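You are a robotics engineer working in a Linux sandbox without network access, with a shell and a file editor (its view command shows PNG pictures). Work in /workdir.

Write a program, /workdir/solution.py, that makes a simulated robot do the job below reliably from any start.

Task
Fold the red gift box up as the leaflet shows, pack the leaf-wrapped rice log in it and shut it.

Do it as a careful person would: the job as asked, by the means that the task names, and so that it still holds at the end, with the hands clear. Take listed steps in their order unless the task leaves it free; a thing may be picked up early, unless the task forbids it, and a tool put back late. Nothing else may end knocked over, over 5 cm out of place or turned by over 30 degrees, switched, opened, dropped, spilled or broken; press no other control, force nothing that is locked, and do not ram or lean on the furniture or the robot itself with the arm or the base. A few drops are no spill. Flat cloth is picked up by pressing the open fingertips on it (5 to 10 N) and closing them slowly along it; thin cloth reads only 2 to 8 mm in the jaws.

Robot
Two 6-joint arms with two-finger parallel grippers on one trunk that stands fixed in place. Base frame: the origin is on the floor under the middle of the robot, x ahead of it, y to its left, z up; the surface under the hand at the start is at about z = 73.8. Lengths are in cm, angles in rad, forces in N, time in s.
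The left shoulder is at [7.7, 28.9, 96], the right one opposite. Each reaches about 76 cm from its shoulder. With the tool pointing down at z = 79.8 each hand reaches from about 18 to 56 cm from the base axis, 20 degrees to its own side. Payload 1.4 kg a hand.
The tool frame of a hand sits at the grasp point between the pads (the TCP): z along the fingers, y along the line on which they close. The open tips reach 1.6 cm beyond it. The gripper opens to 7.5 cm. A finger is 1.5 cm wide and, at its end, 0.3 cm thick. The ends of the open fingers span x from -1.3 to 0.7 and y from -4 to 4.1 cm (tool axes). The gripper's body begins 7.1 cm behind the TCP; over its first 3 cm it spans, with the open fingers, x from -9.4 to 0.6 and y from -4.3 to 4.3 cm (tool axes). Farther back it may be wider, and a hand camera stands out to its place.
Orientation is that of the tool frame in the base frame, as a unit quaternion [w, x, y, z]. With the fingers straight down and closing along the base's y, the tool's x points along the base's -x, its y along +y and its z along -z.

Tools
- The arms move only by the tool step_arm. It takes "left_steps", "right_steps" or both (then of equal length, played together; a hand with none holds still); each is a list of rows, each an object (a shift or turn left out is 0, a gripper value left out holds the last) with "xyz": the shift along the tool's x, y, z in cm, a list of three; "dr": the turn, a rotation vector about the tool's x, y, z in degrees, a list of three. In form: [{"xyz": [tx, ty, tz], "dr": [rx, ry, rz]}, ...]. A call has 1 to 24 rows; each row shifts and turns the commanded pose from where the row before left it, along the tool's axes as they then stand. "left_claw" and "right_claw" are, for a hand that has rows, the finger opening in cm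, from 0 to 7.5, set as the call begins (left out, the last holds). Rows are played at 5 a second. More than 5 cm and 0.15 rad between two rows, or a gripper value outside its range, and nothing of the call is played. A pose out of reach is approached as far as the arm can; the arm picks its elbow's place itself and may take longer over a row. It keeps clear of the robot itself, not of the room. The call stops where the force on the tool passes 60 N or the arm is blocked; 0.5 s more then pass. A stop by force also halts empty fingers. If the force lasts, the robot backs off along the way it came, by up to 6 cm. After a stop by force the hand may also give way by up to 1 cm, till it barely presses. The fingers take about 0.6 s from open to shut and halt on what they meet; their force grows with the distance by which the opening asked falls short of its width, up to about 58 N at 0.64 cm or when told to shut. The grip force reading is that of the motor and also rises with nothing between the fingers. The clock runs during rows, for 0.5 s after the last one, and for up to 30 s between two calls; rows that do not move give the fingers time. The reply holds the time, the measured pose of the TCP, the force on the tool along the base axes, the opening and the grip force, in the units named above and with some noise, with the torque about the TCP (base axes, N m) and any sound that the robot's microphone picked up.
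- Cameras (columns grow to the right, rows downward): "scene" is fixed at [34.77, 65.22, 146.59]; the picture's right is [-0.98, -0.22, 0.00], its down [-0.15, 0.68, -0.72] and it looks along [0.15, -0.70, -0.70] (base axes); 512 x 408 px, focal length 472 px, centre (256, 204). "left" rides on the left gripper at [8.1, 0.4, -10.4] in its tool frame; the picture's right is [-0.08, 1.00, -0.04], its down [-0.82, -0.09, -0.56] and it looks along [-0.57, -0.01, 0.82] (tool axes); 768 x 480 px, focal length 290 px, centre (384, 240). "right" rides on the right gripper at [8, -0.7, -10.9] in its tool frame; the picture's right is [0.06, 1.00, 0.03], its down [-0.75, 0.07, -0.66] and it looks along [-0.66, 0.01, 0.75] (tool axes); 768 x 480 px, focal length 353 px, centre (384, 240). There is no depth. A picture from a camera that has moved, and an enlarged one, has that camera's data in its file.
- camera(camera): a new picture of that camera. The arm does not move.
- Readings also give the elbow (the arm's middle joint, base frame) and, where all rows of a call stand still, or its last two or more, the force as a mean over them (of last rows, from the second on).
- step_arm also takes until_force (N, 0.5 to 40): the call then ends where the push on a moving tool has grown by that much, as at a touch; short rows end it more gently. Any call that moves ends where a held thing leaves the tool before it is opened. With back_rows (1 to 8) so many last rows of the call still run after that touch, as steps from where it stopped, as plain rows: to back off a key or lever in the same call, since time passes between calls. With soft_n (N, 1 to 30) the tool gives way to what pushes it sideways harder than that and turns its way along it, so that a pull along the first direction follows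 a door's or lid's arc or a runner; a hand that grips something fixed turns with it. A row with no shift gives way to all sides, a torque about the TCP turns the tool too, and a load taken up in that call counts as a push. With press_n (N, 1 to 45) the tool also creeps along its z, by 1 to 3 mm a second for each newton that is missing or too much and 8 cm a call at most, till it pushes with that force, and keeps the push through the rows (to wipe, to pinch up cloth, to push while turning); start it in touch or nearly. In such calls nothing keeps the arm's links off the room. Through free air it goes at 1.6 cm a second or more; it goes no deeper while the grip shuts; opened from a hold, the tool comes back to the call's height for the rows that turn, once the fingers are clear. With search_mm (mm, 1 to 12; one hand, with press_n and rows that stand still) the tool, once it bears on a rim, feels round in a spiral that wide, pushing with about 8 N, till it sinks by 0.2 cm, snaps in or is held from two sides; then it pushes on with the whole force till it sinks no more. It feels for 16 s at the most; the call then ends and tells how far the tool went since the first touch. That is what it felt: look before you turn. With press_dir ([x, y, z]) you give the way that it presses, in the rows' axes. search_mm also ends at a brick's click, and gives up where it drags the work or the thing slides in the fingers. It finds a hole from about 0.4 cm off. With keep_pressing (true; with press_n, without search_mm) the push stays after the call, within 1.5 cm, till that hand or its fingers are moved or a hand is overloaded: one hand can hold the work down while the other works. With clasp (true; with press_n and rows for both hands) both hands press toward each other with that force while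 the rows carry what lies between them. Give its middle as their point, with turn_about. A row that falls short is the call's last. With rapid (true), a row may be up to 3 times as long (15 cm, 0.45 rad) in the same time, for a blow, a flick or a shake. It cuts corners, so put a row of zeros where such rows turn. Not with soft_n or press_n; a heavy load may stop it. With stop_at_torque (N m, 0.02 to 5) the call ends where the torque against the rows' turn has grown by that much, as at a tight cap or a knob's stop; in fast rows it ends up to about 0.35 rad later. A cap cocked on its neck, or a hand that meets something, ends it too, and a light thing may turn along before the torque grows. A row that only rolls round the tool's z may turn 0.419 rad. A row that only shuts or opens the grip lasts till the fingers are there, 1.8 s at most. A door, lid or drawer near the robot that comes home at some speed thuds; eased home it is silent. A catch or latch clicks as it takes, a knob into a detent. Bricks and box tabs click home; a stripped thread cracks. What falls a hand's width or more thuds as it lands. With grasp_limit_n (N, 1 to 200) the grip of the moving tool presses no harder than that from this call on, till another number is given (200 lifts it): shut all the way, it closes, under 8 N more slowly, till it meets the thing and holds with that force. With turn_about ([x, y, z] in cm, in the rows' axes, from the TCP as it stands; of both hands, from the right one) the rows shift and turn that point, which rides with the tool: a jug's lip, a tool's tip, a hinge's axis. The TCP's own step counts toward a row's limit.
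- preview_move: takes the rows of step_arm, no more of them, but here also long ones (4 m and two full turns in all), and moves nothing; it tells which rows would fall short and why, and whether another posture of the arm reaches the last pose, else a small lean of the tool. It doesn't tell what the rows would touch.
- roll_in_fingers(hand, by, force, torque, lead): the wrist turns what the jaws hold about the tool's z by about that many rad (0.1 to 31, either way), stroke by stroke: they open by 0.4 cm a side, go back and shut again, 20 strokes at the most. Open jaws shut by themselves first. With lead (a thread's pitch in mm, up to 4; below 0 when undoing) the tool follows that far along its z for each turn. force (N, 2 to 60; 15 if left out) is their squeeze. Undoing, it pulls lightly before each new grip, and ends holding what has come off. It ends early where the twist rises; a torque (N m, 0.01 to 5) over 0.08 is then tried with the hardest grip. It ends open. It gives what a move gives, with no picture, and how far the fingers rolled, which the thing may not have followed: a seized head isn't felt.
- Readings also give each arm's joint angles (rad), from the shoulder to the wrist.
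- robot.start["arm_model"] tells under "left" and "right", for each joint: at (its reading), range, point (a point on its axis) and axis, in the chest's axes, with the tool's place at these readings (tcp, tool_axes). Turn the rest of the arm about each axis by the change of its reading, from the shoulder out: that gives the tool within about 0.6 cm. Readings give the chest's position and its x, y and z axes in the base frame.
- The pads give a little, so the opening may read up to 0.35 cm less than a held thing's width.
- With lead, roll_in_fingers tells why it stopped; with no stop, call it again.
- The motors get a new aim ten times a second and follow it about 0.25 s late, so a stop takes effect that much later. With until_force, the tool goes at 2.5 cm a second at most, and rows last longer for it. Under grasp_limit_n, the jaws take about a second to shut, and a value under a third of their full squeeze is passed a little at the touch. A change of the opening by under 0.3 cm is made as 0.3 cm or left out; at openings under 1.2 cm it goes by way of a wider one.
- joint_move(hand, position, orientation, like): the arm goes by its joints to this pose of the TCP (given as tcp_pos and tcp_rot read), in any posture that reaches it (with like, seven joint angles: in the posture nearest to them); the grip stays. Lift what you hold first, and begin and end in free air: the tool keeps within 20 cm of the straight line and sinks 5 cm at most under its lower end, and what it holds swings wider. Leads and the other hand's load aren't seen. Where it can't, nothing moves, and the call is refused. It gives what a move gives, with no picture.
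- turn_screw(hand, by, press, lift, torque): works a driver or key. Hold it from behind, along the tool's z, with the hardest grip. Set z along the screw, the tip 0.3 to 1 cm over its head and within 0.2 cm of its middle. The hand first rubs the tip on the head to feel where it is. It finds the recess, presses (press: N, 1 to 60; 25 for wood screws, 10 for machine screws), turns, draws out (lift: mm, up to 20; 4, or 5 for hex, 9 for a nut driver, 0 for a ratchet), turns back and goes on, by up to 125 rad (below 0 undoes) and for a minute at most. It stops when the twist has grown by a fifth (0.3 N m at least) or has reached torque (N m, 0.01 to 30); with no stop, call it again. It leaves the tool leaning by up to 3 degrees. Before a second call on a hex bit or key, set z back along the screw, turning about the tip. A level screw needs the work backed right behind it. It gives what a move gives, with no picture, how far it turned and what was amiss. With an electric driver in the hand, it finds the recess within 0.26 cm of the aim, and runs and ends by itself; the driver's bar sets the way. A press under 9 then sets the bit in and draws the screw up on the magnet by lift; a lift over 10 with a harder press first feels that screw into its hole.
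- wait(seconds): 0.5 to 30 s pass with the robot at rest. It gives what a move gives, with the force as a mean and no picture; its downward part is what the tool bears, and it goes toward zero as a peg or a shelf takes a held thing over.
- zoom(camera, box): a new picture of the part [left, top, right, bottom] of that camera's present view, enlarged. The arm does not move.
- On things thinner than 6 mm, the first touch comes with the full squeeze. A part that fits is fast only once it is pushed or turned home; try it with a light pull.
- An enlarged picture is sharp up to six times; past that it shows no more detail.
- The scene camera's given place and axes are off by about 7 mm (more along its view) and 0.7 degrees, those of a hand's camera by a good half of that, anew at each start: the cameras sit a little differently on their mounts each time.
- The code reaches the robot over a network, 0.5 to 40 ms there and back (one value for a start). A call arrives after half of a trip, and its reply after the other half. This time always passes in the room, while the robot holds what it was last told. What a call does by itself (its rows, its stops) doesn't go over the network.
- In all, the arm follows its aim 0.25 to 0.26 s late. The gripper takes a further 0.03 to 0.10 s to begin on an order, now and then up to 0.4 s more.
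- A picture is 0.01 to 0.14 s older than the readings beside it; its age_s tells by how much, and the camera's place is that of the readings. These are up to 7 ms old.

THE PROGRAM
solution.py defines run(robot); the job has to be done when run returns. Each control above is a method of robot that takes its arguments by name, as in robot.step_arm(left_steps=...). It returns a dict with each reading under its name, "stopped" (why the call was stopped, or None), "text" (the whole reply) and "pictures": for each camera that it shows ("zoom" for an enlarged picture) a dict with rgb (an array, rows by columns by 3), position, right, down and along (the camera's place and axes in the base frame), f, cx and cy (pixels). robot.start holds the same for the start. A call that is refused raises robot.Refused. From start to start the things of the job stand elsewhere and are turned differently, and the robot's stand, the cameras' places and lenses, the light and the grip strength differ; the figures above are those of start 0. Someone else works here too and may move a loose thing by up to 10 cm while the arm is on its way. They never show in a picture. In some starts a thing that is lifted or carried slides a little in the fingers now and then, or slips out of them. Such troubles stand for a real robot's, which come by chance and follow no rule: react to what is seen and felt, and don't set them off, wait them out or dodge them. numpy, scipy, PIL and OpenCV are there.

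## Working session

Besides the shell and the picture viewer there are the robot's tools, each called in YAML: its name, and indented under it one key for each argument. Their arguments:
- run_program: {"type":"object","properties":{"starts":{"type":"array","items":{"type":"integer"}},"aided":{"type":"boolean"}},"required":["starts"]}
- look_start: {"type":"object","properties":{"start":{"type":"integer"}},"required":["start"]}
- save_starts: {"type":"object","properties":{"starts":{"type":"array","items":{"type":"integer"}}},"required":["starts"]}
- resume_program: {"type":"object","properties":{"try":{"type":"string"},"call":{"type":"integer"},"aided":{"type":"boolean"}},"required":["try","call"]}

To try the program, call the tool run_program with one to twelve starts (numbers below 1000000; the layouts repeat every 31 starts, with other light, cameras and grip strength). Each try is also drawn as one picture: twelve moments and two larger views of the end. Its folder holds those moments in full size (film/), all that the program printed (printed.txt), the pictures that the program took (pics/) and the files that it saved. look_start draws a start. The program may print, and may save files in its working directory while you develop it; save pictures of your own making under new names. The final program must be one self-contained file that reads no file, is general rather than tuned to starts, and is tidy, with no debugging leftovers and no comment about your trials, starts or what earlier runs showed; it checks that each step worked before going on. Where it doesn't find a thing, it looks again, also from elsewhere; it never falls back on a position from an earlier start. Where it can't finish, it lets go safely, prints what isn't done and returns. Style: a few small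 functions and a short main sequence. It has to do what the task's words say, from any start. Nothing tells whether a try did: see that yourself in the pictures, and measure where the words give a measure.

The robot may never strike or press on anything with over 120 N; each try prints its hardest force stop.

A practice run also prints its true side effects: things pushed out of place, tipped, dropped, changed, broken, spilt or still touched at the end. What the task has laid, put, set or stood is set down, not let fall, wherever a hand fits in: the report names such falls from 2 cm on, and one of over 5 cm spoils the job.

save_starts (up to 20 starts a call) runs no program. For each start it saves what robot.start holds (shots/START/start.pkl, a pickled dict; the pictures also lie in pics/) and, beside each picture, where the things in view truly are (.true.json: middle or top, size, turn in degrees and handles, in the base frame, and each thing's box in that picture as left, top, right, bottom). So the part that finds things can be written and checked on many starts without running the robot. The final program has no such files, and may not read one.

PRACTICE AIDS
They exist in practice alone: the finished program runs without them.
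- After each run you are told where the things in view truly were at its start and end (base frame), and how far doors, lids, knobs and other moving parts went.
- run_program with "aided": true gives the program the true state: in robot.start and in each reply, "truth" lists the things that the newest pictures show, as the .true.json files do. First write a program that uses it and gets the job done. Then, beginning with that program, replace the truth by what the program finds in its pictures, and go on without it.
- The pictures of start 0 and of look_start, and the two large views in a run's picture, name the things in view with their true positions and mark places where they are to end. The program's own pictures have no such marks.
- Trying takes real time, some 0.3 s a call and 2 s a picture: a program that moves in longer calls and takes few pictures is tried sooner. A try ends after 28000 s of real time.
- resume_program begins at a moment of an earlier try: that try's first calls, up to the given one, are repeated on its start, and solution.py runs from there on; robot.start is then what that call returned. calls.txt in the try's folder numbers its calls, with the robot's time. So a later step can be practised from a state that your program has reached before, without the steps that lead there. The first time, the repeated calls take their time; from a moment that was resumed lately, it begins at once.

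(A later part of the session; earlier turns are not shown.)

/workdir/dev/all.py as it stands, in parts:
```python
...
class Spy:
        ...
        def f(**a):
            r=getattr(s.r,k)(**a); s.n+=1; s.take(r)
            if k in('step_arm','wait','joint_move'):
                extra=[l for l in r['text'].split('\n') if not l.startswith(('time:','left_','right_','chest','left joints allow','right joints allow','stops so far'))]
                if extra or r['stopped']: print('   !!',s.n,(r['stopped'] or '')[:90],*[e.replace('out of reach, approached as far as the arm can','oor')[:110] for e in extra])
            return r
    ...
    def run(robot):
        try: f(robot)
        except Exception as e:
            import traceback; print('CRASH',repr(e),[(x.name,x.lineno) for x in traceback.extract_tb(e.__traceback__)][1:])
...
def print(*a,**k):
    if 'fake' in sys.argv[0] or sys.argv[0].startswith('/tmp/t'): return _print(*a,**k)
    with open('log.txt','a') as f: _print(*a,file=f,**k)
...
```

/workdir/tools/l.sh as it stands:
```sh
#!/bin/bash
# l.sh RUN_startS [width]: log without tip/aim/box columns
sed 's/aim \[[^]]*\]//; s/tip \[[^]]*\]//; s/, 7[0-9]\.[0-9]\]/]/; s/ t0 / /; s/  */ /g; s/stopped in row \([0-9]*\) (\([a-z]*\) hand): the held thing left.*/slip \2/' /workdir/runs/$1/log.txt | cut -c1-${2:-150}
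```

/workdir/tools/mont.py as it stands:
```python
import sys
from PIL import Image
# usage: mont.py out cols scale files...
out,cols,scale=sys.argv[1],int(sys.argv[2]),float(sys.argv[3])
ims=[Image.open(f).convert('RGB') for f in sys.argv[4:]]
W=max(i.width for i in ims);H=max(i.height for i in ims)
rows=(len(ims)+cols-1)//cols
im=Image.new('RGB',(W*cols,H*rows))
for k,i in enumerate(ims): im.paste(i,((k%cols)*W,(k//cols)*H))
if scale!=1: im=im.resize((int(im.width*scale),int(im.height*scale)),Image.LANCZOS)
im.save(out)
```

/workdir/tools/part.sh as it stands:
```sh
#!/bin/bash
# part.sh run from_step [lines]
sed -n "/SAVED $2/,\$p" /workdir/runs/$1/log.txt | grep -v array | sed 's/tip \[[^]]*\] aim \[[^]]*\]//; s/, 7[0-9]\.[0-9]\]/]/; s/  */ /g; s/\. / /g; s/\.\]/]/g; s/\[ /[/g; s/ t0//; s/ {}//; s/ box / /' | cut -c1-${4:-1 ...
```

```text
truly, parts that move: red gift box left front ear turns from 90 (shut) to 0 (open) degrees: -0 at the start, -20.1 to 172 on the way, 89.4 at the end; red gift box left outer wall turns from 90 (shut) to 0 (open) degrees: -0 at the start, -0.1 to 90.6 on the way, 89.5 at the end; red gift box front wall turns from 90 (shut) to 0 (open) degrees: -0 at the start, -0 to 146.5 on the way, 89.1 at the end; red gift box left wall top turns from 90 (shut) to 0 (open) degrees: -0 at the start, -1.4 to 100.3 on the way, 94.3 at the end; red gift box left inner wall turns from 90 (shut) to 0 (open) degrees: -0 at the start, -0.2 to 107.9 on the way, 85 at the end; red gift box left back ear turns from 90 (shut) to 0 (open) degrees: -0 at the start, -14.6 to 169.8 on the way, 89.5 at the end; red gift box back wall turns from 90 (shut) to 0 (open) degrees: -0 at the start, -1.3 to 147.6 on the way, 91.3 at the end; red gift box right front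 ear turns from 90 (shut) to 0 (open) degrees: -0 at the start, -20.1 to 172 on the way, 89.5 at the end

start 21: the program ran to its end; ended at 1192 s after 710 calls; force stops 0; side effects: none; picture: runs/090_start21/film.png
truly, at the start (base frame, cm): red gift box middle [48.1, 6.6, 74.0], turned -89.0 degrees; leaf-wrapped rice log middle [69.9, -12.1, 76.1], turned -17.0 degrees; red gift box inside top [48.5, 6.6, 74.1], turned -89.0 degrees; glass with sweet milk middle [46.5, -54.7, 78.2], turned -105.0 degrees; filter chamber middle [50.3, -46.7, 76.7], turned -104.0 degrees; coffee serving tray middle [53.8, -70.0, 75.0], turned -124.0 degrees; filter plate middle [68.2, -58.7, 75.0], turned -49.0 degrees; red gift box left inner wall middle [48.0, 24.7, 74.0], turned to -0.0 degrees (shut 90.0, open 0.0); red gift box left front ear middle [40.3, 17.6, 74.0], turned to -0.0 degrees (shut 90.0, open 0.0); red gift box left wall top middle [48.0, 21.7, 74.0], turned to -0.0 degrees (shut 90.0, open 0.0); filter press middle [45.2, -89.7, 75.7], turned -91.0 degrees
truly, at the end (base frame, cm): red gift box middle [43.3, 2.9, 74.0], turned -92.0 degrees; red gift box left wall top middle [43.7, 11.8, 79.7], turned to 94.9 degrees (shut 90.0, open 0.0); red gift box left outer wall middle [43.7, 12.0, 76.8], turned to 89.6 degrees (shut 90.0, open 0.0); red gift box left lid wing middle [43.6, 10.9, 77.4], turned to 97.2 degrees (shut 90.0, open 0.0); red gift box left inner wall middle [43.7, 11.5, 76.9], turned to 84.4 degrees (shut 90.0, open 0.0); red gift box right wall top middle [43.0, -5.9, 79.6], turned to 95.5 degrees (shut 90.0, open 0.0); red gift box front wall middle [38.2, 3.1, 76.8], turned to 89.2 degrees (shut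 90.0, open 0.0); red gift box tuck flap middle [38.4, 3.1, 76.7], turned to 88.4 degrees (shut 90.0, open 0.0); red gift box right outer wall middle [43.0, -6.2, 76.8], turned to 89.6 degrees (shut 90.0, open 0.0); red gift box lid middle [43.3, 2.9, 79.5], turned to 91.2 degrees (shut 90.0, open 0.0); red gift box right lid wing middle [43.0, -5.2, 77.3], turned to 94.4 degrees (shut 90.0, open 0.0); red gift box right inner wall middle [43.0, -5.7, 76.8], turned to 83.7 degrees (shut 90.0, open 0.0); red gift box back wall middle [48.4, 2.7, 76.8], turned to 91.2 degrees (shut 90.0, open 0.0); filter chamber middle [50.3, -46.7, 76.7], turned -104.0 degrees; glass with sweet milk middle [46.5, -54.7, 78.2], turned -105.0 degrees
truly, parts that move: red gift box left inner wall turns from 90 (shut) to 0 (open) degrees: -0 at the start, -0.2 to 107.2 on the way, 84.4 at the end; red gift box left front ear turns from 90 (shut) to 0 (open) degrees: -0 at the start, -23.7 to 172 on the way, 89.5 at the end; red gift box left wall top turns from 90 (shut) to 0 (open) degrees: -0 at the start, -0.3 to 102.8 on the way, 94.9 at the end; red gift box left outer wall turns from 90 (shut) to 0 (open) degrees: -0 at the start, -1.3 to 90.6 on the way, 89.6 at the end; red gift box front wall turns from 90 (shut) to 0 (open) degrees: -0 at the start, -0 to 147.8 on the way, 89.2 at the end; red gift box right front ear turns from 90 (shut) to 0 (open) degrees: -0 at the start, -23.7 to 172 on the way, 89.4 at the end; red gift box right inner wall turns from 90 (shut) to 0 (open) degrees: -0 at the start, -0 to 105.7 on the way, 83.7 at the end; red gift box right wall top turns from 90 (shut) to 0 (open) degrees: -0 at the start, -0 to 103.3 on the way, 95.5 at the end

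start 0: the program ran to its end; ended at 1156 s after 695 calls; force stops 0; side effects: none; picture: runs/090_start0/film.png
truly, at the start (base frame, cm): red gift box middle [42.1, 5.6, 73.9], turned -86.0 degrees; leaf-wrapped rice log middle [56.2, -11.8, 76.0], turned -72.0 degrees; red gift box inside top [42.5, 5.6, 74.0], turned -86.0 degrees; red gift box left front ear middle [33.7, 16.1, 73.9], turned to -0.0 degrees (shut 90.0, open 0.0); red gift box front wall middle [34.2, 5.1, 73.9], turned to -0.0 degrees (shut 90.0, open 0.0); red gift box right inner wall middle [43.2, -12.4, 73.9], turned to -0.0 degrees (shut 90.0, open 0.0); red gift box right wall top middle [43.1, -9.4, 73.9], turned to -0.0 degrees (shut 90.0, open 0.0); red gift box left outer wall middle [41.4, 17.5, 73.9], turned to -0.0 degrees (shut 90.0, open 0.0); red gift box right front ear middle [35.1, -5.9, 73.9], turned to -0.0 degrees (shut 90.0, open 0.0); red gift box left wall top middle [41.2, 20.6, 73.9], turned to -0.0 degrees (shut 90.0, open 0.0); red gift box right outer wall middle [42.9, -6.3, 73.9], turned to -0.0 degrees (shut 90.0, open 0.0); red gift box left inner wall middle [41.0, 23.6, 73.9], turned to -0.0 degrees (shut 90.0, open 0.0); red gift box left back ear middle [49.2, 17.1, 73.9], turned to -0.0 degrees (shut 90.0, open 0.0); red gift box back wall middle [50.1, 6.1, 73.9], turned to -0.0 degrees (shut 90.0, open 0.0); red gift box right back ear middle [50.6, -5.0, 73.9], turned to -0.0 degrees (shut 90.0, open 0.0); filter chamber middle [44.2, -40.7, 76.5], turned -90.0 degrees
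truly, at the end (base frame, cm): red gift box left wall top middle [40.7, 10.8, 79.5], turned to 94.7 degrees (shut 90.0, open 0.0); red gift box left outer wall middle [40.7, 11.0, 76.7], turned to 89.6 degrees (shut 90.0, open 0.0); red gift box left lid wing middle [40.7, 10.0, 77.2], turned to 94.8 degrees (shut 90.0, open 0.0); red gift box right wall top middle [41.0, -6.9, 79.5], turned to 95.8 degrees (shut 90.0, open 0.0); red gift box left inner wall middle [40.7, 10.5, 76.7], turned to 84.6 degrees (shut 90.0, open 0.0); red gift box right outer wall middle [41.0, -7.2, 76.7], turned to 89.6 degrees (shut 90.0, open 0.0); red gift box right lid wing middle [41.0, -6.1, 77.2], turned to 95.8 degrees (shut 90.0, open 0.0); red gift box right inner wall middle [41.0, -6.7, 76.7], turned to 83.4 degrees (shut 90.0, open 0.0); filter chamber middle [44.2, -40.7, 76.5], turned -90.0 degrees; red gift box lid middle [40.8, 1.9, 79.3], turned to 91.1 degrees (shut 90.0, open 0.0); red gift box front wall middle [35.7, 1.8, 76.7], turned to 89.1 degrees (shut 90.0, open 0.0); red gift box tuck flap middle [35.9, 1.8, 76.6], turned to 88.5 degrees (shut 90.0, open 0.0); glass with sweet milk middle [31.6, -50.5, 78.0], turned -86.0 degrees; red gift box back wall middle [45.9, 2.0, 76.7], turned to 91.3 degrees (shut 90.0, open 0.0); filter plate middle [58.7, -40.3, 74.8], turned -34.0 degrees
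truly, parts that move: red gift box left front ear turns from 90 (shut) to 0 (open) degrees: -0 at the start, -27.7 to 172 on the way, 89.4 at the end; red gift box front wall turns from 90 (shut) to 0 (open) degrees: -0 at the start, -0 to 150.1 on the way, 89.1 at the end; red gift box right inner wall turns from 90 (shut) to 0 (open) degrees: -0 at the start, -0 to 105.5 on the way, 83.4 at the end; red gift box right wall top turns from 90 (shut) to 0 (open) degrees: -0 at the start, -2.2 to 103.5 on the way, 95.8 at the end; red gift box left outer wall turns from 90 (shut) to 0 (open) degrees: -0 at the start, -0.6 to 90.6 on the way, 89.6 at the end; red gift box right front ear turns from 90 (shut) to 0 (open) degrees: -0 at the start, -27.7 to 172 on the way, 89.4 at the end; red gift box left wall top turns from 90 (shut) to 0 (open) degrees: -0 at the start, -3.3 to 102.8 on the way, 94.7 at the end; red gift box right outer wall turns from 90 (shut) to 0 (open) degrees: -0 at the start, -0.1 to 90.5 on the way, 89.6 at the end

start 7: the program ran to its end; ended at 1997 s after 1145 calls; force stops 0; side effects: none; picture: runs/090_start7/film.png
truly, at the start (base frame, cm): red gift box middle [57.2, 23.4, 75.1], turned 79.0 degrees; leaf-wrapped rice log middle [67.1, -1.6, 77.2], turned 101.0 degrees; red gift box inside top [56.8, 23.4, 75.2], turned 79.0 degrees; glass with sweet milk middle [45.4, -50.0, 79.2], turned -34.0 degrees; red gift box tuck flap middle [34.3, 27.9, 75.1], turned to 0.0 degrees (shut 90.0, open 0.0); red gift box left lid wing middle [39.5, 16.3, 75.1], turned to -0.0 degrees (shut 90.0, open 0.0); red gift box lid middle [41.7, 26.5, 75.1], turned to -0.0 degrees (shut 90.0, open 0.0); red gift box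 back wall middle [49.4, 24.9, 75.1], turned to -0.0 degrees (shut 90.0, open 0.0); filter chamber middle [53.3, -37.3, 77.7], turned -35.0 degrees; red gift box left back ear middle [47.4, 14.0, 75.1], turned to -0.0 degrees (shut 90.0, open 0.0); red gift box right lid wing middle [43.6, 36.6, 75.1], turned to -0.0 degrees (shut 90.0, open 0.0); red gift box right back ear middle [51.7, 35.7, 75.1], turned to -0.0 degrees (shut 90.0, open 0.0); red gift box left outer wall middle [54.8, 11.6, 75.1], turned to 0.0 degrees (shut 90.0, open 0.0); red gift box left wall top middle [54.2, 8.6, 75.1], turned to -0.0 degrees (shut 90.0, open 0.0); red gift box left inner wall middle [53.6, 5.7, 75.1], turned to -0.0 degrees (shut 90.0, open 0.0); red gift box right outer wall middle [59.5, 35.1, 75.1], turned to -0.0 degrees (shut 90.0, open 0.0)
truly, at the end (base frame, cm): red gift box middle [42.7, 2.1, 75.1], turned -92.0 degrees; leaf-wrapped rice log middle [64.3, -19.2, 77.2], turned 130.0 degrees; red gift box inside top [43.1, 2.1, 75.2], turned -92.0 degrees; red gift box left wall top middle [43.2, 14.8, 79.7], turned to 33.8 degrees (shut 90.0, open 0.0); red gift box left inner wall middle [43.1, 12.3, 80.8], turned to 76.9 degrees (shut 90.0, open 0.0); red gift box left front ear middle [40.0, 11.1, 77.9], turned to 89.6 degrees (shut 90.0, open 0.0); red gift box right inner wall middle [41.9, -15.7, 76.1], turned to 22.2 degrees (shut 90.0, open 0.0); red gift box left outer wall middle [43.1, 13.0, 77.3], turned to 50.0 degrees (shut 90.0, open 0.0); red gift box left lid wing middle [51.2, 12.1, 85.3], turned to -0.3 degrees (shut 90.0, open 0.0); red gift box right front ear middle [39.3, -6.7, 77.9], turned to 88.3 degrees (shut 90.0, open 0.0); red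 gift box right lid wing middle [50.3, -8.6, 85.3], turned to -0.2 degrees (shut 90.0, open 0.0); red gift box right wall top middle [42.1, -12.9, 75.1], turned to 0.0 degrees (shut 90.0, open 0.0); red gift box left back ear middle [46.3, 10.9, 78.0], turned to 87.4 degrees (shut 90.0, open 0.0); red gift box right outer wall middle [42.2, -9.9, 75.1], turned to 0.2 degrees (shut 90.0, open 0.0); red gift box front wall middle [37.4, 2.3, 77.9], turned to 86.5 degrees (shut 90.0, open 0.0); red gift box right back ear middle [45.6, -6.9, 78.0], turned to 90.0 degrees (shut 90.0, open 0.0)
truly, parts that move: red gift box tuck flap turns from 90 (shut) to 0 (open) degrees: 0 at the start, 0 to 30.8 on the way, 10 at the end; red gift box left lid wing turns from 90 (shut) to 0 (open) degrees: -0 at the start, -0.4 to -0 on the way, -0.3 at the end; red gift box lid turns from 90 (shut) to 0 (open) degrees: -0 at the start, -52.9 to 88.8 on the way, -16.7 at the end; red gift box back wall turns from 90 (shut) to 0 (open) degrees: -0 at the start, -1.4 to 146.5 on the way, 81.9 at the end; red gift box left back ear turns from 90 (shut) to 0 (open) degrees: -0 at the start, -12.3 to 171.8 on the way, 87.4 at the end; red gift box right lid wing turns from 90 (shut) to 0 (open) degrees: -0 at the start, -0.2 to 0.1 on the way, -0.2 at the end; red gift box right back ear turns from 90 (shut) to 0 (open) degrees: -0 at the start, -12.3 to 171.9 on the way, 90 at the end; red gift box left outer wall turns from 90 (shut) to 0 (open) degrees: 0 at the start, -1.4 to 90.6 on the way, 50 at the end

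start 19: the program ran to its end; ended at 1262 s after 750 calls; force stops 0; side effects: none; picture: runs/090_start19/film.png
truly, at the start (base frame, cm): red gift box middle [46.8, 1.7, 74.7], turned -44.0 degrees; leaf-wrapped rice log middle [58.4, -22.4, 76.8], turned -39.0 degrees; red gift box inside top [47.1, 2.0, 74.8], turned -44.0 degrees; red gift box left wall top middle [36.0, 12.1, 74.7], turned to -0.0 degrees (shut 90.0, open 0.0); red gift box left inner wall middle [33.8, 14.2, 74.7], turned to -0.0 degrees (shut 90.0, open 0.0); red gift box left front ear middle [33.5, 3.8, 74.7], turned to -0.0 degrees (shut 90.0, open 0.0); red gift box left outer wall middle [38.2, 10.0, 74.7], turned to -0.0 degrees (shut 90.0, open 0.0); red gift box left back ear middle [44.3, 14.9, 74.7], turned to -0.0 degrees (shut 90.0, open 0.0); red gift box front wall middle [41.3, -4.0, 74.7], turned to -0.0 degrees (shut 90.0, open 0.0); filter chamber middle [41.5, -50.7, 77.1], turned -132.0 degrees; glass with sweet milk middle [38.9, -61.0, 78.5], turned -89.0 degrees; red gift box back wall middle [52.4, 7.4, 74.7], turned to -0.0 degrees (shut 90.0, open 0.0); red gift box left lid wing middle [50.4, 20.3, 74.7], turned to -0.0 degrees (shut 90.0, open 0.0); red gift box lid middle [57.8, 13.0, 74.7], turned to -0.0 degrees (shut 90.0, open 0.0); red gift box right front ear middle [49.4, -11.6, 74.7], turned to -0.0 degrees (shut 90.0, open 0.0); red gift box right outer wall middle [55.4, -6.6, 74.7], turned to -0.0 degrees (shut 90.0, open 0.0)
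truly, at the end (base frame, cm): red gift box left wall top middle [40.9, 12.4, 80.3], turned to 93.2 degrees (shut 90.0, open 0.0); red gift box left outer wall middle [40.9, 12.6, 77.5], turned to 89.5 degrees (shut 90.0, open 0.0); red gift box left lid wing middle [40.9, 11.6, 78.0], turned to 94.2 degrees (shut 90.0, open 0.0); red gift box left inner wall middle [40.9, 12.1, 77.5], turned to 86.1 degrees (shut 90.0, open 0.0); red gift box right wall top middle [41.0, -5.4, 80.3], turned to 93.9 degrees (shut 90.0, open 0.0); red gift box right outer wall middle [41.0, -5.6, 77.5], turned to 89.5 degrees (shut 90.0, open 0.0); red gift box right lid wing middle [40.9, -4.6, 78.0], turned to 94.8 degrees (shut 90.0, open 0.0); red gift box lid middle [40.9, 3.5, 80.1], turned to 91.1 degrees (shut 90.0, open 0.0); red gift box right inner wall middle [41.0, -5.1, 77.5], turned to 85.4 degrees (shut 90.0, open 0.0); red gift box front wall middle [35.8, 3.5, 77.5], turned to 89.1 degrees (shut 90.0, open 0.0); red gift box tuck flap middle [36.0, 3.5, 77.4], turned to 88.5 degrees (shut 90.0, open 0.0); red gift box back wall middle [46.0, 3.5, 77.5], turned to 91.3 degrees (shut 90.0, open 0.0); filter chamber middle [41.5, -50.7, 77.1], turned -132.0 degrees
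truly, parts that move: red gift box left wall top turns from 90 (shut) to 0 (open) degrees: -0 at the start, -3.8 to 102.7 on the way, 93.2 at the end; red gift box left inner wall turns from 90 (shut) to 0 (open) degrees: -0 at the start, -0.2 to 107.8 on the way, 86.1 at the end; red gift box left front ear turns from 90 (shut) to 0 (open) degrees: -0 at the start, -20.1 to 172 on the way, 89.6 at the end; red gift box left outer wall turns from 90 (shut) to 0 (open) degrees: -0 at the start, -0.7 to 90.6 on the way, 89.5 at the end; red gift box left back ear turns from 90 (shut) to 0 (open) degrees: -0 at the start, -10.5 to 171.3 on the way, 89.6 at the end; red gift box front wall turns from 90 (shut) to 0 (open) degrees: -0 at the start, -0 to 146.5 on the way, 89.1 at the end; red gift box back wall turns from 90 (shut) to 0 (open) degrees: -0 at the start, -0.9 to 145.7 on the way, 91.3 at the end; red gift box left lid wing turns from 90 (shut) to 0 (open) degrees: -0 at the start, -0 to 162.6 on the way, 94.2 at the end

start 27: the program ran to its end; ended at 1135 s after 709 calls; force stops 0; side effects: none; picture: runs/090_start27/film.png
truly, at the start (base frame, cm): red gift box middle [55.3, 8.5, 73.6], turned 121.0 degrees; leaf-wrapped rice log middle [67.9, -16.1, 75.6], turned 73.0 degrees; red gift box inside top [55.0, 8.3, 73.7], turned 121.0 degrees; red gift box right back ear middle [42.9, 13.9, 73.6], turned to -0.0 degrees (shut 90.0, open 0.0); red gift box right lid wing middle [36.3, 9.1, 73.6], turned to -0.0 degrees (shut 90.0, open 0.0); red gift box right inner wall middle [45.9, 23.9, 73.6], turned to -0.0 degrees (shut 90.0, open 0.0); red gift box right wall top middle [47.5, 21.3, 73.6], turned to -0.0 degrees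 (shut 90.0, open 0.0); red gift box right outer wall middle [49.1, 18.7, 73.6], turned to 0.0 degrees (shut 90.0, open 0.0); red gift box lid middle [41.8, 0.3, 73.6], turned to -0.0 degrees (shut 90.0, open 0.0); red gift box back wall middle [48.5, 4.4, 73.6], turned to -0.0 degrees (shut 90.0, open 0.0); glass with sweet milk middle [47.7, -47.3, 77.3], turned -102.0 degrees; red gift box right front ear middle [56.2, 22.0, 73.6], turned to 0.0 degrees (shut 90.0, open 0.0); red gift box tuck flap middle [35.4, -3.6, 73.5], turned to 0.0 degrees (shut 90.0, open 0.0); red gift box front wall middle [62.1, 12.6, 73.6], turned to -0.0 degrees (shut 90.0, open 0.0); red gift box left lid wing middle [47.1, -8.6, 73.6], turned to -0.0 degrees (shut 90.0, open 0.0); filter chamber middle [57.2, -42.3, 75.9], turned -85.0 degrees
truly, at the end (base frame, cm): red gift box middle [47.1, 4.5, 73.6], turned 61.0 degrees; leaf-wrapped rice log middle [64.7, -19.5, 75.6], turned 130.0 degrees; red gift box inside top [46.7, 4.7, 73.7], turned 61.0 degrees; red gift box tuck flap middle [26.7, 15.9, 73.6], turned to 0.0 degrees (shut 90.0, open 0.0); red gift box right lid wing middle [38.3, 21.3, 73.6], turned to 0.0 degrees (shut 90.0, open 0.0); red gift box lid middle [33.3, 12.2, 73.5], turned to 0.0 degrees (shut 90.0, open 0.0); red gift box left inner wall middle [38.3, -11.2, 73.6], turned to 0.0 degrees (shut 90.0, open 0.0); red gift box right back ear middle [45.7, 18.0, 73.6], turned to 0.0 degrees (shut 90.0, open 0.0); red gift box left wall top middle [39.8, -8.6, 73.6], turned to -0.0 degrees (shut 90.0, open 0.0); red gift box back wall middle [40.1, 8.4, 73.6], turned to -0.0 degrees (shut 90.0, open 0.0); red gift box left lid wing middle [28.1, 3.3, 73.6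], turned to 0.0 degrees (shut 90.0, open 0.0); red gift box left outer wall middle [41.3, -5.9, 73.6], turned to 0.0 degrees (shut 90.0, open 0.0); red gift box left back ear middle [34.9, -1.3, 73.6], turned to 0.0 degrees (shut 90.0, open 0.0); red gift box left front ear middle [48.5, -8.9, 73.6], turned to 0.0 degrees (shut 90.0, open 0.0); glass with sweet milk middle [47.7, -47.3, 77.3], turned -102.0 degrees; red gift box right outer wall middle [52.9, 15.0, 73.6], turned to 0.0 degrees (shut 90.0, open 0.0)
truly, parts that move: red gift box right back ear turns from 90 (shut) to 0 (open) degrees: -0 at the start, -0 to -0 on the way, 0 at the end; red gift box right lid wing turns from 90 (shut) to 0 (open) degrees: -0 at the start, -0 to -0 on the way, 0 at the end; red gift box right inner wall turns from 90 (shut) to 0 (open) degrees: -0 at the start, -0 to -0 on the way, 0 at the end; red gift box right wall top turns from 90 (shut) to 0 (open) degrees: -0 at the start, -0 to -0 on the way, -0 at the end; red gift box right outer wall turns from 90 (shut) to 0 (open) degrees: 0 at the start, 0 to 0.1 on the way, 0 at the end; red gift box lid turns from 90 (shut) to 0 (open) degrees: -0 at the start, -0 to -0 on the way, 0 at the end; red gift box back wall turns from 90 (shut) to 0 (open) degrees: -0 at the start, -0 to -0 on the way, -0 at the end; red gift box right front ear turns from 90 (shut) to 0 (open) degrees: 0 at the start, 0 to 0 on the way, 0 at the end

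start 1: the program ran to its end; ended at 1234 s after 731 calls; force stops 0; side effects: none; picture: runs/090_start1/film.png
truly, at the start (base frame, cm): red gift box middle [48.5, 17.8, 73.4], turned -71.0 degrees; leaf-wrapped rice log middle [56.4, -15.0, 75.5], turned -105.0 degrees; red gift box inside top [48.9, 17.9, 73.5], turned -71.0 degrees; glass with sweet milk middle [44.5, -45.9, 77.2], turned -82.0 degrees; filter chamber middle [47.1, -36.4, 75.9], turned -90.0 degrees; red gift box left front ear middle [37.6, 25.8, 73.4], turned to -0.0 degrees (shut 90.0, open 0.0); red gift box front wall middle [41.0, 15.3, 73.4], turned to -0.0 degrees (shut 90.0, open 0.0); red gift box left outer wall middle [44.7, 29.1, 73.4], turned to -0.0 degrees (shut 90.0, open 0.0); red gift box right front ear middle [44.7, 4.8, 73.4], turned to -0.0 degrees (shut 90.0, open 0.0); red gift box left wall top middle [43.7, 32.0, 73.4], turned to -0.0 degrees (shut 90.0, open 0.0); red gift box left inner wall middle [42.7, 34.9, 73.4], turned to -0.0 degrees (shut 90.0, open 0.0); red gift box right outer wall middle [52.3, 6.5, 73.4], turned to -0.0 degrees (shut 90.0, open 0.0); red gift box left back ear middle [52.3, 30.8, 73.4], turned to -0.0 degrees (shut 90.0, open 0.0); red gift box back wall middle [56.0, 20.4, 73.4], turned to -0.0 degrees (shut 90.0, open 0.0); coffee serving tray middle [50.2, -65.4, 74.4], turned -87.0 degrees; red gift box right wall top middle [53.3, 3.6, 73.4], turned to -0.0 degrees (shut 90.0, open 0.0)
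truly, at the end (base frame, cm): red gift box left wall top middle [40.4, 12.1, 79.1], turned to 93.9 degrees (shut 90.0, open 0.0); red gift box left outer wall middle [40.4, 12.3, 76.3], turned to 89.5 degrees (shut 90.0, open 0.0); red gift box left lid wing middle [40.3, 11.2, 76.8], turned to 96.3 degrees (shut 90.0, open 0.0); red gift box left inner wall middle [40.4, 11.8, 76.3], turned to 85.3 degrees (shut 90.0, open 0.0); red gift box right wall top middle [40.1, -5.7, 79.1], turned to 94.6 degrees (shut 90.0, open 0.0); red gift box right outer wall middle [40.1, -5.9, 76.3], turned to 89.6 degrees (shut 90.0, open 0.0); red gift box right inner wall middle [40.1, -5.4, 76.3], turned to 84.7 degrees (shut 90.0, open 0.0); red gift box lid middle [40.2, 3.2, 78.9], turned to 91.1 degrees (shut 90.0, open 0.0); red gift box front wall middle [35.1, 3.3, 76.2], turned to 89.1 degrees (shut 90.0, open 0.0); filter chamber middle [47.1, -36.4, 75.9], turned -90.0 degrees; red gift box tuck flap middle [35.3, 3.3, 76.1], turned to 88.5 degrees (shut 90.0, open 0.0); glass with sweet milk middle [44.5, -45.9, 77.2], turned -82.0 degrees; red gift box back wall middle [45.3, 3.2, 76.3], turned to 91.3 degrees (shut 90.0, open 0.0)
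truly, parts that move: red gift box left front ear turns from 90 (shut) to 0 (open) degrees: -0 at the start, -26.4 to 172 on the way, 89.4 at the end; red gift box front wall turns from 90 (shut) to 0 (open) degrees: -0 at the start, -0 to 148.7 on the way, 89.1 at the end; red gift box left outer wall turns from 90 (shut) to 0 (open) degrees: -0 at the start, -0.3 to 90.5 on the way, 89.5 at the end; red gift box right front ear turns from 90 (shut) to 0 (open) degrees: -0 at the start, -26.4 to 172 on the way, 89.5 at the end; red gift box left wall top turns from 90 (shut) to 0 (open) degrees: -0 at the start, -2.7 to 101 on the way, 93.9 at the end; red gift box left inner wall turns from 90 (shut) to 0 (open) degrees: -0 at the start, -0.2 to 106.8 on the way, 85.3 at the end; red gift box right outer wall turns from 90 (shut) to 0 (open) degrees: -0 at the start, -0.1 to 90.5 on the way, 89.6 at the end; red gift box left back ear turns from 90 (shut) to 0 (open) degrees: -0 at the start, -11.2 to 161.5 on the way, 89.5 at the end

start 3: the program ran to its end; ended at 1173 s after 687 calls; force stops 0; side effects: none; picture: runs/090_start3/film.png
truly, at the start (base frame, cm): red gift box middle [43.4, 20.1, 73.6], turned 25.0 degrees; leaf-wrapped rice log middle [52.4, -5.6, 75.7], turned 123.0 degrees; red gift box inside top [43.3, 20.5, 73.7], turned 25.0 degrees; glass with sweet milk middle [38.6, -44.0, 77.6], turned -95.0 degrees; red gift box left back ear middle [30.1, 22.5, 73.6], turned to -0.0 degrees (shut 90.0, open 0.0); red gift box left lid wing middle [27.3, 30.2, 73.6], turned to -0.0 degrees (shut 90.0, open 0.0); red gift box back wall middle [40.1, 27.4, 73.6], turned to 0.0 degrees (shut 90.0, open 0.0); red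 gift box lid middle [36.8, 34.4, 73.6], turned to -0.0 degrees (shut 90.0, open 0.0); red gift box left outer wall middle [32.6, 15.1, 73.6], turned to 0.0 degrees (shut 90.0, open 0.0); red gift box left wall top middle [29.8, 13.8, 73.6], turned to -0.0 degrees (shut 90.0, open 0.0); filter chamber middle [46.7, -34.8, 76.2], turned -49.0 degrees; red gift box left inner wall middle [27.1, 12.5, 73.6], turned to -0.0 degrees (shut 90.0, open 0.0); red gift box tuck flap middle [33.6, 41.3, 73.6], turned to 0.0 degrees (shut 90.0, open 0.0); red gift box left front ear middle [36.7, 8.4, 73.6], turned to -0.0 degrees (shut 90.0, open 0.0); red gift box right lid wing middle [46.1, 38.9, 73.6], turned to -0.0 degrees (shut 90.0, open 0.0); red gift box right back ear middle [50.2, 31.9, 73.6], turned to -0.0 degrees (shut 90.0, open 0.0)
truly, at the end (base frame, cm): red gift box left wall top middle [40.1, 12.5, 79.3], turned to 94.9 degrees (shut 90.0, open 0.0); red gift box left outer wall middle [40.1, 12.8, 76.4], turned to 89.6 degrees (shut 90.0, open 0.0); red gift box left lid wing middle [40.1, 11.6, 77.0], turned to 98.3 degrees (shut 90.0, open 0.0); red gift box left inner wall middle [40.1, 12.2, 76.5], turned to 84.4 degrees (shut 90.0, open 0.0); red gift box right wall top middle [39.9, -5.2, 79.3], turned to 95.6 degrees (shut 90.0, open 0.0); glass with sweet milk middle [38.6, -44.0, 77.6], turned -95.0 degrees; filter chamber middle [46.7, -34.8, 76.2], turned -49.0 degrees; red gift box lid middle [40.0, 3.7, 79.1], turned to 91.4 degrees (shut 90.0, open 0.0); red gift box front wall middle [34.9, 3.7, 76.4], turned to 89.4 degrees (shut 90.0, open 0.0); red gift box tuck flap middle [35.1, 3.7, 76.3], turned to 88.2 degrees (shut 90.0, open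 0.0); red gift box right outer wall middle [39.9, -5.4, 76.4], turned to 89.6 degrees (shut 90.0, open 0.0); red gift box right lid wing middle [39.9, -4.4, 77.0], turned to 94.8 degrees (shut 90.0, open 0.0); red gift box right inner wall middle [39.9, -4.9, 76.5], turned to 83.7 degrees (shut 90.0, open 0.0); red gift box back wall middle [45.1, 3.6, 76.4], turned to 91.1 degrees (shut 90.0, open 0.0); filter plate middle [56.5, -39.2, 74.5], turned -41.0 degrees
truly, parts that move: red gift box left back ear turns from 90 (shut) to 0 (open) degrees: -0 at the start, -17.3 to 168.2 on the way, 89.5 at the end; red gift box left lid wing turns from 90 (shut) to 0 (open) degrees: -0 at the start, -0 to 169.8 on the way, 98.3 at the end; red gift box back wall turns from 90 (shut) to 0 (open) degrees: 0 at the start, -0.3 to 148.4 on the way, 91.1 at the end; red gift box lid turns from 90 (shut) to 0 (open) degrees: -0 at the start, -52.1 to 91.4 on the way, 91.4 at the end; red gift box left outer wall turns from 90 (shut) to 0 (open) degrees: 0 at the start, -0.1 to 90.6 on the way, 89.6 at the end; red gift box left wall top turns from 90 (shut) to 0 (open) degrees: -0 at the start, -0 to 99.3 on the way, 94.9 at the end; red gift box left inner wall turns from 90 (shut) to 0 (open) degrees: -0 at the start, -0 to 105.3 on the way, 84.4 at the end; red gift box tuck flap turns from 90 (shut) to 0 (open) degrees: 0 at the start, 0 to 114.3 on the way, 88.2 at the end
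```

```bash
cd /workdir && mkdir -p bak/090 && cp dev/*.py bak/090/ && for d in runs/090_*/; do echo "== $(basename $d): $(grep -h SAVED $d/log.txt | awk '{printf "%s ",$4}') desync $(grep -c DESYNC $d/log.txt)"; grep -h "Trouble\|CRASH\|GAVE" $d/log.txt | cut -c1-100; done; grep -h shoved runs/090_start27/log.txt | sed 's/box.*//; s/  */ /g' | head -14 | cut -c1-110
```

```text
== 090_start0: 54 156 225 301 312 362 402 498 566 587 655 695  desync 2
== 090_start1: 54 166 236 324 335 387 427 519 589 609 677 731  desync 0
Trouble in shut: the lid does not stay shut
== 090_start13: 54 118 187 265 287 351 413 505 588 608 676 716  desync 3
== 090_start17: 65 195 266 405 416 467 529 639 724 848 919 959  desync 0
Trouble in pack: the right arm was stopped on its way
== 090_start19: 54 174 256 336 358 397 437 531 605 631 699 750  desync 0
== 090_start2: 54 619 687 752 763 802 842 933 1001 1023 1091 1131  desync 0
Trouble in lay_ready: the flat box could not be slid into reach
Trouble in lay_ready: the flat box could not be slid into reach
== 090_start21: 66 195 279 344 355 381 421 512 582 602 670 710  desync 0
== 090_start27: 54  desync 0
Trouble in lay_ready: the flat box could not be slid into reach
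Trouble in lay_ready: the flat box could not be slid into reach
Trouble in lay_ready: the flat box could not be slid into reach
GAVE UP
== 090_start3: 54 119 187 275 286 360 400 491 559 579 647 687  desync 1
== 090_start7: 84 204 286 555 577 743 783  desync 1
Trouble in raise_back: the lid could not be lifted
Trouble in roll_left: the back wall could not be held upright
Trouble in roll_left: the back wall could not be held upright
Trouble in roll_left: the back wall could not be held upright
GAVE UP
 lag 1.8 0.6 [ 1. -4. 8.] #65 shoved [52.83 8.94] -166.5 pred 53,9 -168 
 lag 3.0 8.1 [-5. 11. 15.] #75 shoved [52.89 1.94] 179.1 pred 53,-4 167 
 lag 3.0 1.1 [ -8. -13. 6.] #84 shoved [53. 11.88] -177.4 pred 53,11 175 
 lag 3.0 -0.0 [-4. 1. 4.] #93 shoved [51.81 4.91] 167.2 pred 53,6 169 
 lag 1.4 1.0 [ 4. -1. 8.] #102 shoved [47.49 4.61] 150.4 pred 48,5 147 
 lag 0.8 0.7 [ 0. -4. 8.] #111 shoved [47.48 4.65] 150.4 pred 47,5 150 
 lag 0.8 0.7 [ 2. -3. 4.] #120 shoved [47.49 4.6 ] 150.4 pred 47,5 150 
 lag 0.8 0.7 [ 6. -2. 8.] #129 shoved [47.51 4.63] 150.4 pred 47,5 150 
 lag 0.6 0.6 [ 4. -3. 6.] #138 shoved [47.47 4.62] 150.4 pred 48,5 150 
 lag 0.7 0.7 [ 9. -0. 4.] #147 shoved [47.5 4.63] 150.4 pred 47,5 150 
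 lag 0.5 0.5 [ 4. -2. 5.] #156 shoved [47.49 4.62] 150.4 pred 48,5 150 
 lag 0.7 0.6 [ 0. -4. 8.] #165 shoved [47.5 4.63] 150.4 pred 47,5 150 
 lag 0.6 0.5 [-2. -5. 8.] #174 shoved [47.5 4.63] 150.4 pred 48,5 150 
 lag 0.8 0.7 [ 5. -2. 5.] #183 shoved [47.51 4.62] 150.4 pred 48,5 150 
```

```bash
cd /workdir && grep -h DESYNC runs/090_*/log.txt | cut -c1-80; tools/part.sh 090_start1 fold_flaps 40 150 | tail -9; tools/part.sh 090_start17 roll_right 30 190 | sed '/SAVED pack/q'
```

```text
   DESYNC? left [ 0.02  0.   -0.   -0.01  0.01  0.02]
   DESYNC? left [-0.    0.03 -0.03  0.01  0.   -0.01]
   DESYNC? left [ 0.02 -0.01  0.01 -0.01  0.01  0.02]
   DESYNC? left [ 0.02  0.   -0.01 -0.01  0.01  0.02]
   DESYNC? left [ 0.02  0.    0.   -0.01  0.01  0.02]
   DESYNC? left [ 0.01 -0.    0.01 -0.02  0.01  0.01]
   DESYNC? right [-0.    0.01 -0.   -0.02  0.    0.  ]
#712 [-1.1 0.03 -0.8 ] 4.4 F [-4 4 0] [40.3, 3.2] -1 lid=67 tuck=104
#714 [-1.14 0.04 -0.53] 4.9 F [0 -1 4] [40.3, 3.2] -1 B=91 lid=77 tuck=100
#716 [-0.88 0.09 -0.33] 4.9 F [-2 2 4] [40.3, 3.2] -1 F=89 lid=88 tuck=92
#719 pressed F [-2 1 3] [40.3, 3.2] -1 lid=91 tuck=88
#728 survey [41.1 2.9] -1 {lid:91>84 tuck:88>126 oL:90>99 iL:179>192 wR:96>86} [40.2, 3.2] -1 
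Trouble in shut: the lid does not stay shut
 at [('shut', 1593), ('until', 1429)]
#731 survey [40.9 2.9] -1 {F:89>86 lid:91>87 oL:90>95 iL:179>192 wL:96>73 oR:90>97 iR:179>80 wR:96>82} [40.2, 3.2] -1 
SAVED shut call 731
SAVED roll_right call 724
#734 over 4.38 F [-4 -4 -3] [32.4, 19.7] -9 B=90 eFR=90? eBL=89 eBR=90? oR=90
#736 down 4.38 F [5 5 -0] [29.2, 25.2] -27 t29 lid=-29 eBL=90 tR=96
#743 survey [49.1 12.7] -19 OFF[22.61 -13.5 0.15] {B:90>19 lid:-27>-6 tuck:4>-9 iR:179>190 wR:-1>-11} [28.2, 25.9] -28 lid=-27 iR=84
#746 survey [32.9 23.7] -51 OFF[6.38 -2.52 -0.41] {F:90>53 B:90>71 lid:-27>-17 tuck:4>-16 wL:0>-16 iR:179>207} [28.2, 25.9] -28 
#749 survey [27.9 26.5] -34 OFF[1.36 0.34 -0.11] {lid:-27>-38 tuck:4>20 oL:90>105 iL:179>187 wL:0>-23 oR:90>101 iR:179>216} [28.2, 25.9] -28 
 !! 763 right hand oor: row 15 (row 15: the arm would meet the robot's body; short by 1.2 cm and 0.035 rad)
The right arm's aim stays uncertain: it found no way there; nothing moved
#765 over 4.45 F [0 0 -4] [28.2, 25.9] -28 
 !! 766 right hand oor: row 12 (row 12: the arm would meet the other arm; short by 0.7 cm and 0.0 rad)
#769 down 4.45 F [1 4 -2] [29.6, 36.4] -14 eBL=89
 !! 771 right hand oor: row 1 (row 1: the arm would meet the other arm; short by 0.5 cm and 0.0 rad)
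 !! 774 right hand oor: row 1 (row 1: the arm would meet the other arm; short by 3.3 cm and 0.0 rad)
Trouble in pack: the right arm was stopped on its way
 at [('pack', 1573), ('pack_log', 1302), ('let_go', 938), ('stand_by', 862), ('fly', 855), ('travel', 848)]
 !! 778 right hand oor: row 4 (row 4: the arm would meet the robot's body; short by 0.3 cm and 0.0 rad)
#785 survey [27.7 36.5] -14 {F:90>97 wL:0>-12 iR?:179>186} [29.6, 36.4] -14 
#788 survey [27.8 36.5] -14 {wL:0>-7 iR?:179>187} [29.6, 36.4] -14 
#800 survey [41.7 2.7] -7 [43.3, 2.6] -7 eBL=90?
 !! 808 right hand oor: row 4 (row 4: the arm would meet the robot's body; short by 1.1 cm and 0.0 rad)
 !! 822 right hand oor: row 4 (row 4: the arm would meet the robot's body; short by 0.9 cm and 0.0 rad)
#838 over 4.45 F [-3 -4 -3] [45.7, 1.3] 10 
#840 down 4.45 F [9 8 -1] [44.5, 1.2] 6 eFL=89
#847 survey [42.4 1.4] 6 [44.0, 1.3] 6 
SAVED pack call 848
```

```bash
cd /workdir && tools/part.sh 090_start7 raise_front 400 120 | sed 's/F \[[^]]*\]//' | sed '/SAVED raise_back/q' | grep -v "push\|leaving" | sed 's/survey \[[^]]*\] [0-9]*//' | cut -c1-95 | head -50
```

```text
SAVED raise_front call 286
 pry tuck 4 60 |5.88 -0.60 t-1.0 F8 g4 |1.95 -0.12 t39.6 F7 g0 |0.00 2.17 t23.5 F0 g35 
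#298  {tuck:0>5} [44.3, 6.4] 99 
 pry tuck 5 60 |5.88 -0.61 t-1.0 F8 g3 |1.98 -0.22 t39.4 F7 g0 |0.00 2.12 t23.6 F-1 g24 
#310  {tuck:0>5} [44.4, 6.5] 99 
 pry tuck 5 60 |5.61 -0.42 t-1.0 F9 g2 |0.87 0.54 t40.0 F8 g0 |0.00 2.16 t23.4 F-3 g44 
#322  {tuck:0>5} [44.5, 6.6] 98 
 pry tuck 5 60 |5.61 -0.43 t-0.8 F8 g3 |1.62 0.30 t39.8 F7 g0 |0.00 2.16 t23.5 F-2 g45 
#334  {tuck:0>5} [44.6, 6.7] 98 
 pry tuck 5 60 |6.18 -0.83 t-0.9 F8 g3 |2.19 -0.22 t40.1 F6 g0 |0.00 2.02 t23.2 F-3 g0 
#346  {tuck:0>5} [44.6, 6.7] 98 
 pry tuck 5 60 |5.64 -0.51 t-0.8 F9 g4 |0.00 0.39 t39.4 F6 g44 |0.00 2.01 t23.5 F-1 g45 
#358  {tuck:0>4} [44.7, 6.7] 98 F=85
 pry tuck 4 60 |6.48 -0.78 t-0.6 F24 g4 |3.09 -0.48 t40.0 F8 g0 |0.00 2.18 t23.4 F-3 g45 
#371  {tuck:0>5} [44.7, 6.9] 97 
 pry tuck 5 60 |5.88 -0.59 t-1.1 F8 g3 |0.00 0.37 t38.7 F2 g0 |0.00 2.10 t23.5 F-3 g0 
#383  {tuck:0>5} [44.8, 7.1] 97 
 pry tuck 5 60 |4.83 0.03 t-0.7 F8 g4 |0.00 0.93 t39.7 F7 g12 |0.00 2.14 t23.2 F-3 g11 
#395  {tuck:0>4} [44.9, 7.0] 97 
 pry tuck 4 60 |6.30 -0.64 t-0.6 F25 g7 |3.30 -0.52 t39.6 F7 g0 |0.72 2.00 t23.2 F-3 g0 
#408  {tuck:2>5} [44.9, 7.4] 97 tuck=2
 pry tuck 5 60 |6.18 -0.82 t-1.0 F9 g4 |1.47 0.06 t40.0 F8 g0 |0.00 1.96 t23.6 F-0 g5 
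#420  {tuck:1>4} [44.9, 7.1] 97 
 pry tuck 4 60 |5.61 -0.47 t-1.1 F9 g4 |1.56 0.11 t39.8 F7 g0 |0.03 1.93 t23.5 F-1 g0 
#432  {tuck:1>5} [45.1, 7.2] 96 
Trouble in raise_back: the lid could not be lifted
 at [('raise_back', 1476), ('until', 1429)]
#435  {F:85>88 lid:-0>-4 eFL:-6>-2 iR?:0>-3} [45.1, 7.2] 96 
 pry tuck 4 60 |6.33 -0.72 t-0.5 F23 g18 |3.42 -0.32 t40.5 F7 g0 |1.26 1.43 t23.3 F1 g0 
#448  {tuck:9>12} [45.1, 7.2] 96 tuck=9
#456 up  [45.1, 7.2] 96 B=72 lid=9 tuck=10
#464  {eFL:-6>4} [45.1, 7.2] 96 B=34 tuck=14?
 !! 480 stopped in row 7 (left hand): the held thing left the tool; the commanded pose is now t
#503  [47.3, 14.1] 99 B=35 lid=45 tuck=9
#506  [47.3, 14.1] 99 
#517  [45.2, 5.6] 95 F=86 B=34
#555  [45.0, 9.9] 95 B=84 lid=-11 tuck=10
SAVED raise_back call 555
```

```bash
cd /workdir && tools/l.sh 090_start7 110 | sed -n '/^#464/,/^#503/p' | sed 's/F \[[^]]*\]//; s/\[[^]]*\] box//' | head -8; tools/part.sh 090_start7 fold_ears 44 110 | sed 's/F \[[^]]*\]//; s/survey \[[^]]*\] -*[0-9]*//' | grep -v '^#[0-9]* [0-9]'; p=runs/090_start17/pics; grep -n "^73[2-6] " runs/090_start17/calls.txt; ls $p | grep zoom.png | awk -F_ '$1>800 && $1<850' | tr '\n' ' '
```

```text
#464 survey [46.2 7.3] 95 {eFL:-6>4} box [45.1, 7.2] 96 B=34 tuck=14?
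#473 96 push 1.1 far 7.95 a 85  [45.1, 7.5] 99 B=68 lid=13 tuck=24
#475 106 push 3.9 far 7.95 a 74  [45.2, 7.6] 99 B=59 lid=27 tuck=31
#477 112 push 7.0 far 7.95 a 53  [45.2, 7.6] 101 B=35 lid=63 tuck=17
#479 leaving  box [45.1, 7.6] 102 B=34 lid=72 tuck=2
 !! 480 slip left
#486 113 push 6.9 far 7.95 a 116  [43.8, 0.5] 96 t7 F=84 B=28 lid=59 tuck=4
#488 124 push 2.7 far 7.95 a 162  [43.9, 0.0] 95 t8 lid=71
SAVED fold_ears call 783
#788 pressed  [42.6, 4.3] 4 F=92 B=63 eFR=88
#792 eased  [42.6, 4.3] 4 F=89
 DESYNC? right [-0 0.01 -0 -0.02 0 0 ]
#799  [42.6, 4.3] 4 F=87
#804 pressed  [42.8, 4.5] 2 t1 F=86 B=92 eBL=97 eBR=88
#808 eased  [42.6, 4.5] 2 B=90
#811  [42.6, 4.5] 2 
#815 up  [42.2, 4.2] 5 eBR=91 oL=90 tL=6 iL=27
#821  {iL?:20>16} [42.2, 4.2] 5 oL=46 iL=18?
 !! 843 stopped in row 1 (left hand): the held thing left the tool; the commanded pose is now the stopped in r
#849 shut 0.54  [42.0, 3.9] 6 t1 eBR=93 tL=52 iL=127
#855 lean 0 is 1 gap 0.54 g34 z1.5  [40.9, 4.3] 5 F=87 lid=-13 tL=55 iL=125
#857 lean 4 is 5 gap 0.66 g35 z1.5  [40.9, 4.3] 5 lid=-15 tL=57 iL=123
#859 lean 8 is 10 gap 0.93 g39 z1.1  [40.9, 4.3] 5 lid=-16 tL=61 iL=119
#861 lean 12 is 14 gap 1.26 g36 z0.9  [40.9, 4.3] 5 lid=-18 tL=64 iL=116
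#863 lean 16 is 17 gap 1.50 g37 z0.8  [40.9, 4.3] 5 lid=-19 tL=65 iL=115
#865 lean 20 is 21 gap 1.89 g39 z0.8  [40.9, 4.3] 5 lid=-21 tL=66
#867 eased 2.22  [41.0, 4.2] 5 tL=63 iL=117
#875  [41.1, 3.9] 3 B=83? lid=-17 eBL=87 oL=52 tL=34 iL=77
#880 pressed  [41.0, 3.7] 2 F=86 B=86 eBR=89
#884 eased  [41.0, 3.7] 2 B=83 eBR=90
#887  {eFL:90>82} [41.0, 3.7] 2 
#894  [41.0, 3.7] 2 B=82?
#899 pressed  [41.0, 3.6] 2 B=87
#903 eased  [41.0, 3.6] 2 B=84
#906  {eBR:90>100} [41.0, 3.6] 2 
#913  [41.0, 3.6] 2 B=83? oL=51
#918 pressed  [41.0, 3.6] 1 B=86
#923 eased  [41.0, 3.6] 1 B=81
#926  {eBL:87>97} [41.0, 3.6] 1 
#933  [41.0, 3.6] 1 
#938 pressed  [41.0, 3.6] 0 B=86
732:732 1260.4 s step_arm
733:733 1261.7 s step_arm
734:734 1261.7 s zoom
735:735 1263.8 s step_arm
736:736 1263.8 s zoom
801_zoom.png 818_zoom.png 822_zoom.png 838_zoom.png 841_zoom.png 
```

```bash
cd /workdir
p=runs/090_start17/pics; grep -c "" runs/090_start17/calls.txt; python3 - <<'E'
import os
d='/workdir/runs/090_start17/'
calls=[l.split() for l in open(d+'calls.txt')]
pics=sorted((f for f in os.listdir(d+'pics') if f.endswith('.png') and not f.startswith('000')),key=lambda f:int(f.split('_')[0]))
cc=[c[0] for c in calls if c[3] in('camera','zoom')]
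print(len(cc),len(pics)); print([(c,p) for c,p in zip(cc,pics) if 725<int(c)<740 or 830<int(c)<842])
E
cat > tools/pc.py <<'E'
"""pc.py RUN_startS cols scale call... -> /tmp/m.png of the pictures taken at these calls"""
import os,sys,subprocess
d='/workdir/runs/%s/'%sys.argv[1]
calls=[l.split() for l in open(d+'calls.txt')]
pics=sorted((f for f in os.listdir(d+'pics') if f.endswith('.png') and not f.startswith('000')),key=lambda f:int(f.split('_')[0]))
cc=[int(c[0]) for c in calls if c[3] in('camera','zoom')]
m=dict(zip(cc[::-1],pics[::-1]))
subprocess.run(['python3','/workdir/tools/mont.py','/tmp/m.png',sys.argv[2],sys.argv[3]]+[d+'pics/'+m[int(c)] for c in sys.argv[4:]])
E
```

```text
959
323 323
[('726', '778_scene.png'), ('728', '780_right.png'), ('734', '786_zoom.png'), ('736', '788_zoom.png'), ('832', '886_right.png'), ('838', '892_zoom.png'), ('840', '894_zoom.png')]
```

```bash
cd /workdir && python3 tools/pc.py 090_start17 4 0.7 728 734 838 840; grep -h "over\|down" runs/090_*/log.txt | grep -v "over 166" | sed 's/F \[.*box//; s/  */ /g' | cut -c1-110 | grep over; grep -h "rim\|survey" runs/090_start17/log.txt | sed -n '/^#7[012]/p' | cut -c1-200 | tail -2
```

```text
#577 over 4.53 tip [39.9 3.01 7.87] aim [40.23 3.48 8.57] [41.2, 2.5, 73.9] 0 t0 iR=83
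#599 over 4.32 tip [40.49 2.05 7.7 ] aim [41.2 2.9 8.79] [39.7, 2.0, 73.4] 2 t0 eBR=89?
#598 over 4.49 tip [40.72 3.76 7.59] aim [41.16 4.4 8.56] [41.7, 4.3, 74.8] 3 t0 tR=95 iR=84
#734 over 4.38 tip [41.34 2.85 7.76] aim [41.52 3.15 8.45] [32.4, 19.7, 73.7] -9 t0 B=90 eFR=90? eBL=89 eBR=90
#765 over 4.45 tip [23.34 8.79 1.68] aim [23.34 8.79 1.68] [28.2, 25.9, 73.7] -28 t0 
#838 over 4.45 tip [41.81 2.86 7.81] aim [42.07 2.98 8.45] [45.7, 1.3, 73.7] 10 t0 
#621 over 4.42 tip [40.25 5.11 7.63] aim [41.08 5.92 8.73] [39.9, 5.2, 74.7] 3 t0 eBR=89? iR=85
#1013 over 4.45 tip [43.88 3.2 7.71] aim [44.47 3.97 8.77] [42.8, 2.9, 73.5] 3 t0 eFR=89? tR=96
#592 over 4.41 tip [44.99 3.44 7.62] aim [45.59 4.21 8.7 ] [44.2, 2.9, 74.0] 0 t0 tR=96
#569 over 4.43 tip [41.12 3.97 7.88] aim [41.49 4.47 8.56] [41.4, 3.7, 73.6] 0 t0 
#718 survey [41.2  2.8] 1  {iR:179>185} box [42.8, 2.6, 73.7] 1 t0 tR=88
#721 rim [-0.67 -1.92 -1.2 ] tip [39.23 -7.81  4.7 ] aim [34.79 -7.66 -0.69] F [ 2.  1. 21.] box [42.6, 2.0, 78.7] 1 t34 lid=-26 eFR=89 eBR=89 oR=89 tR=97 iR=83
```

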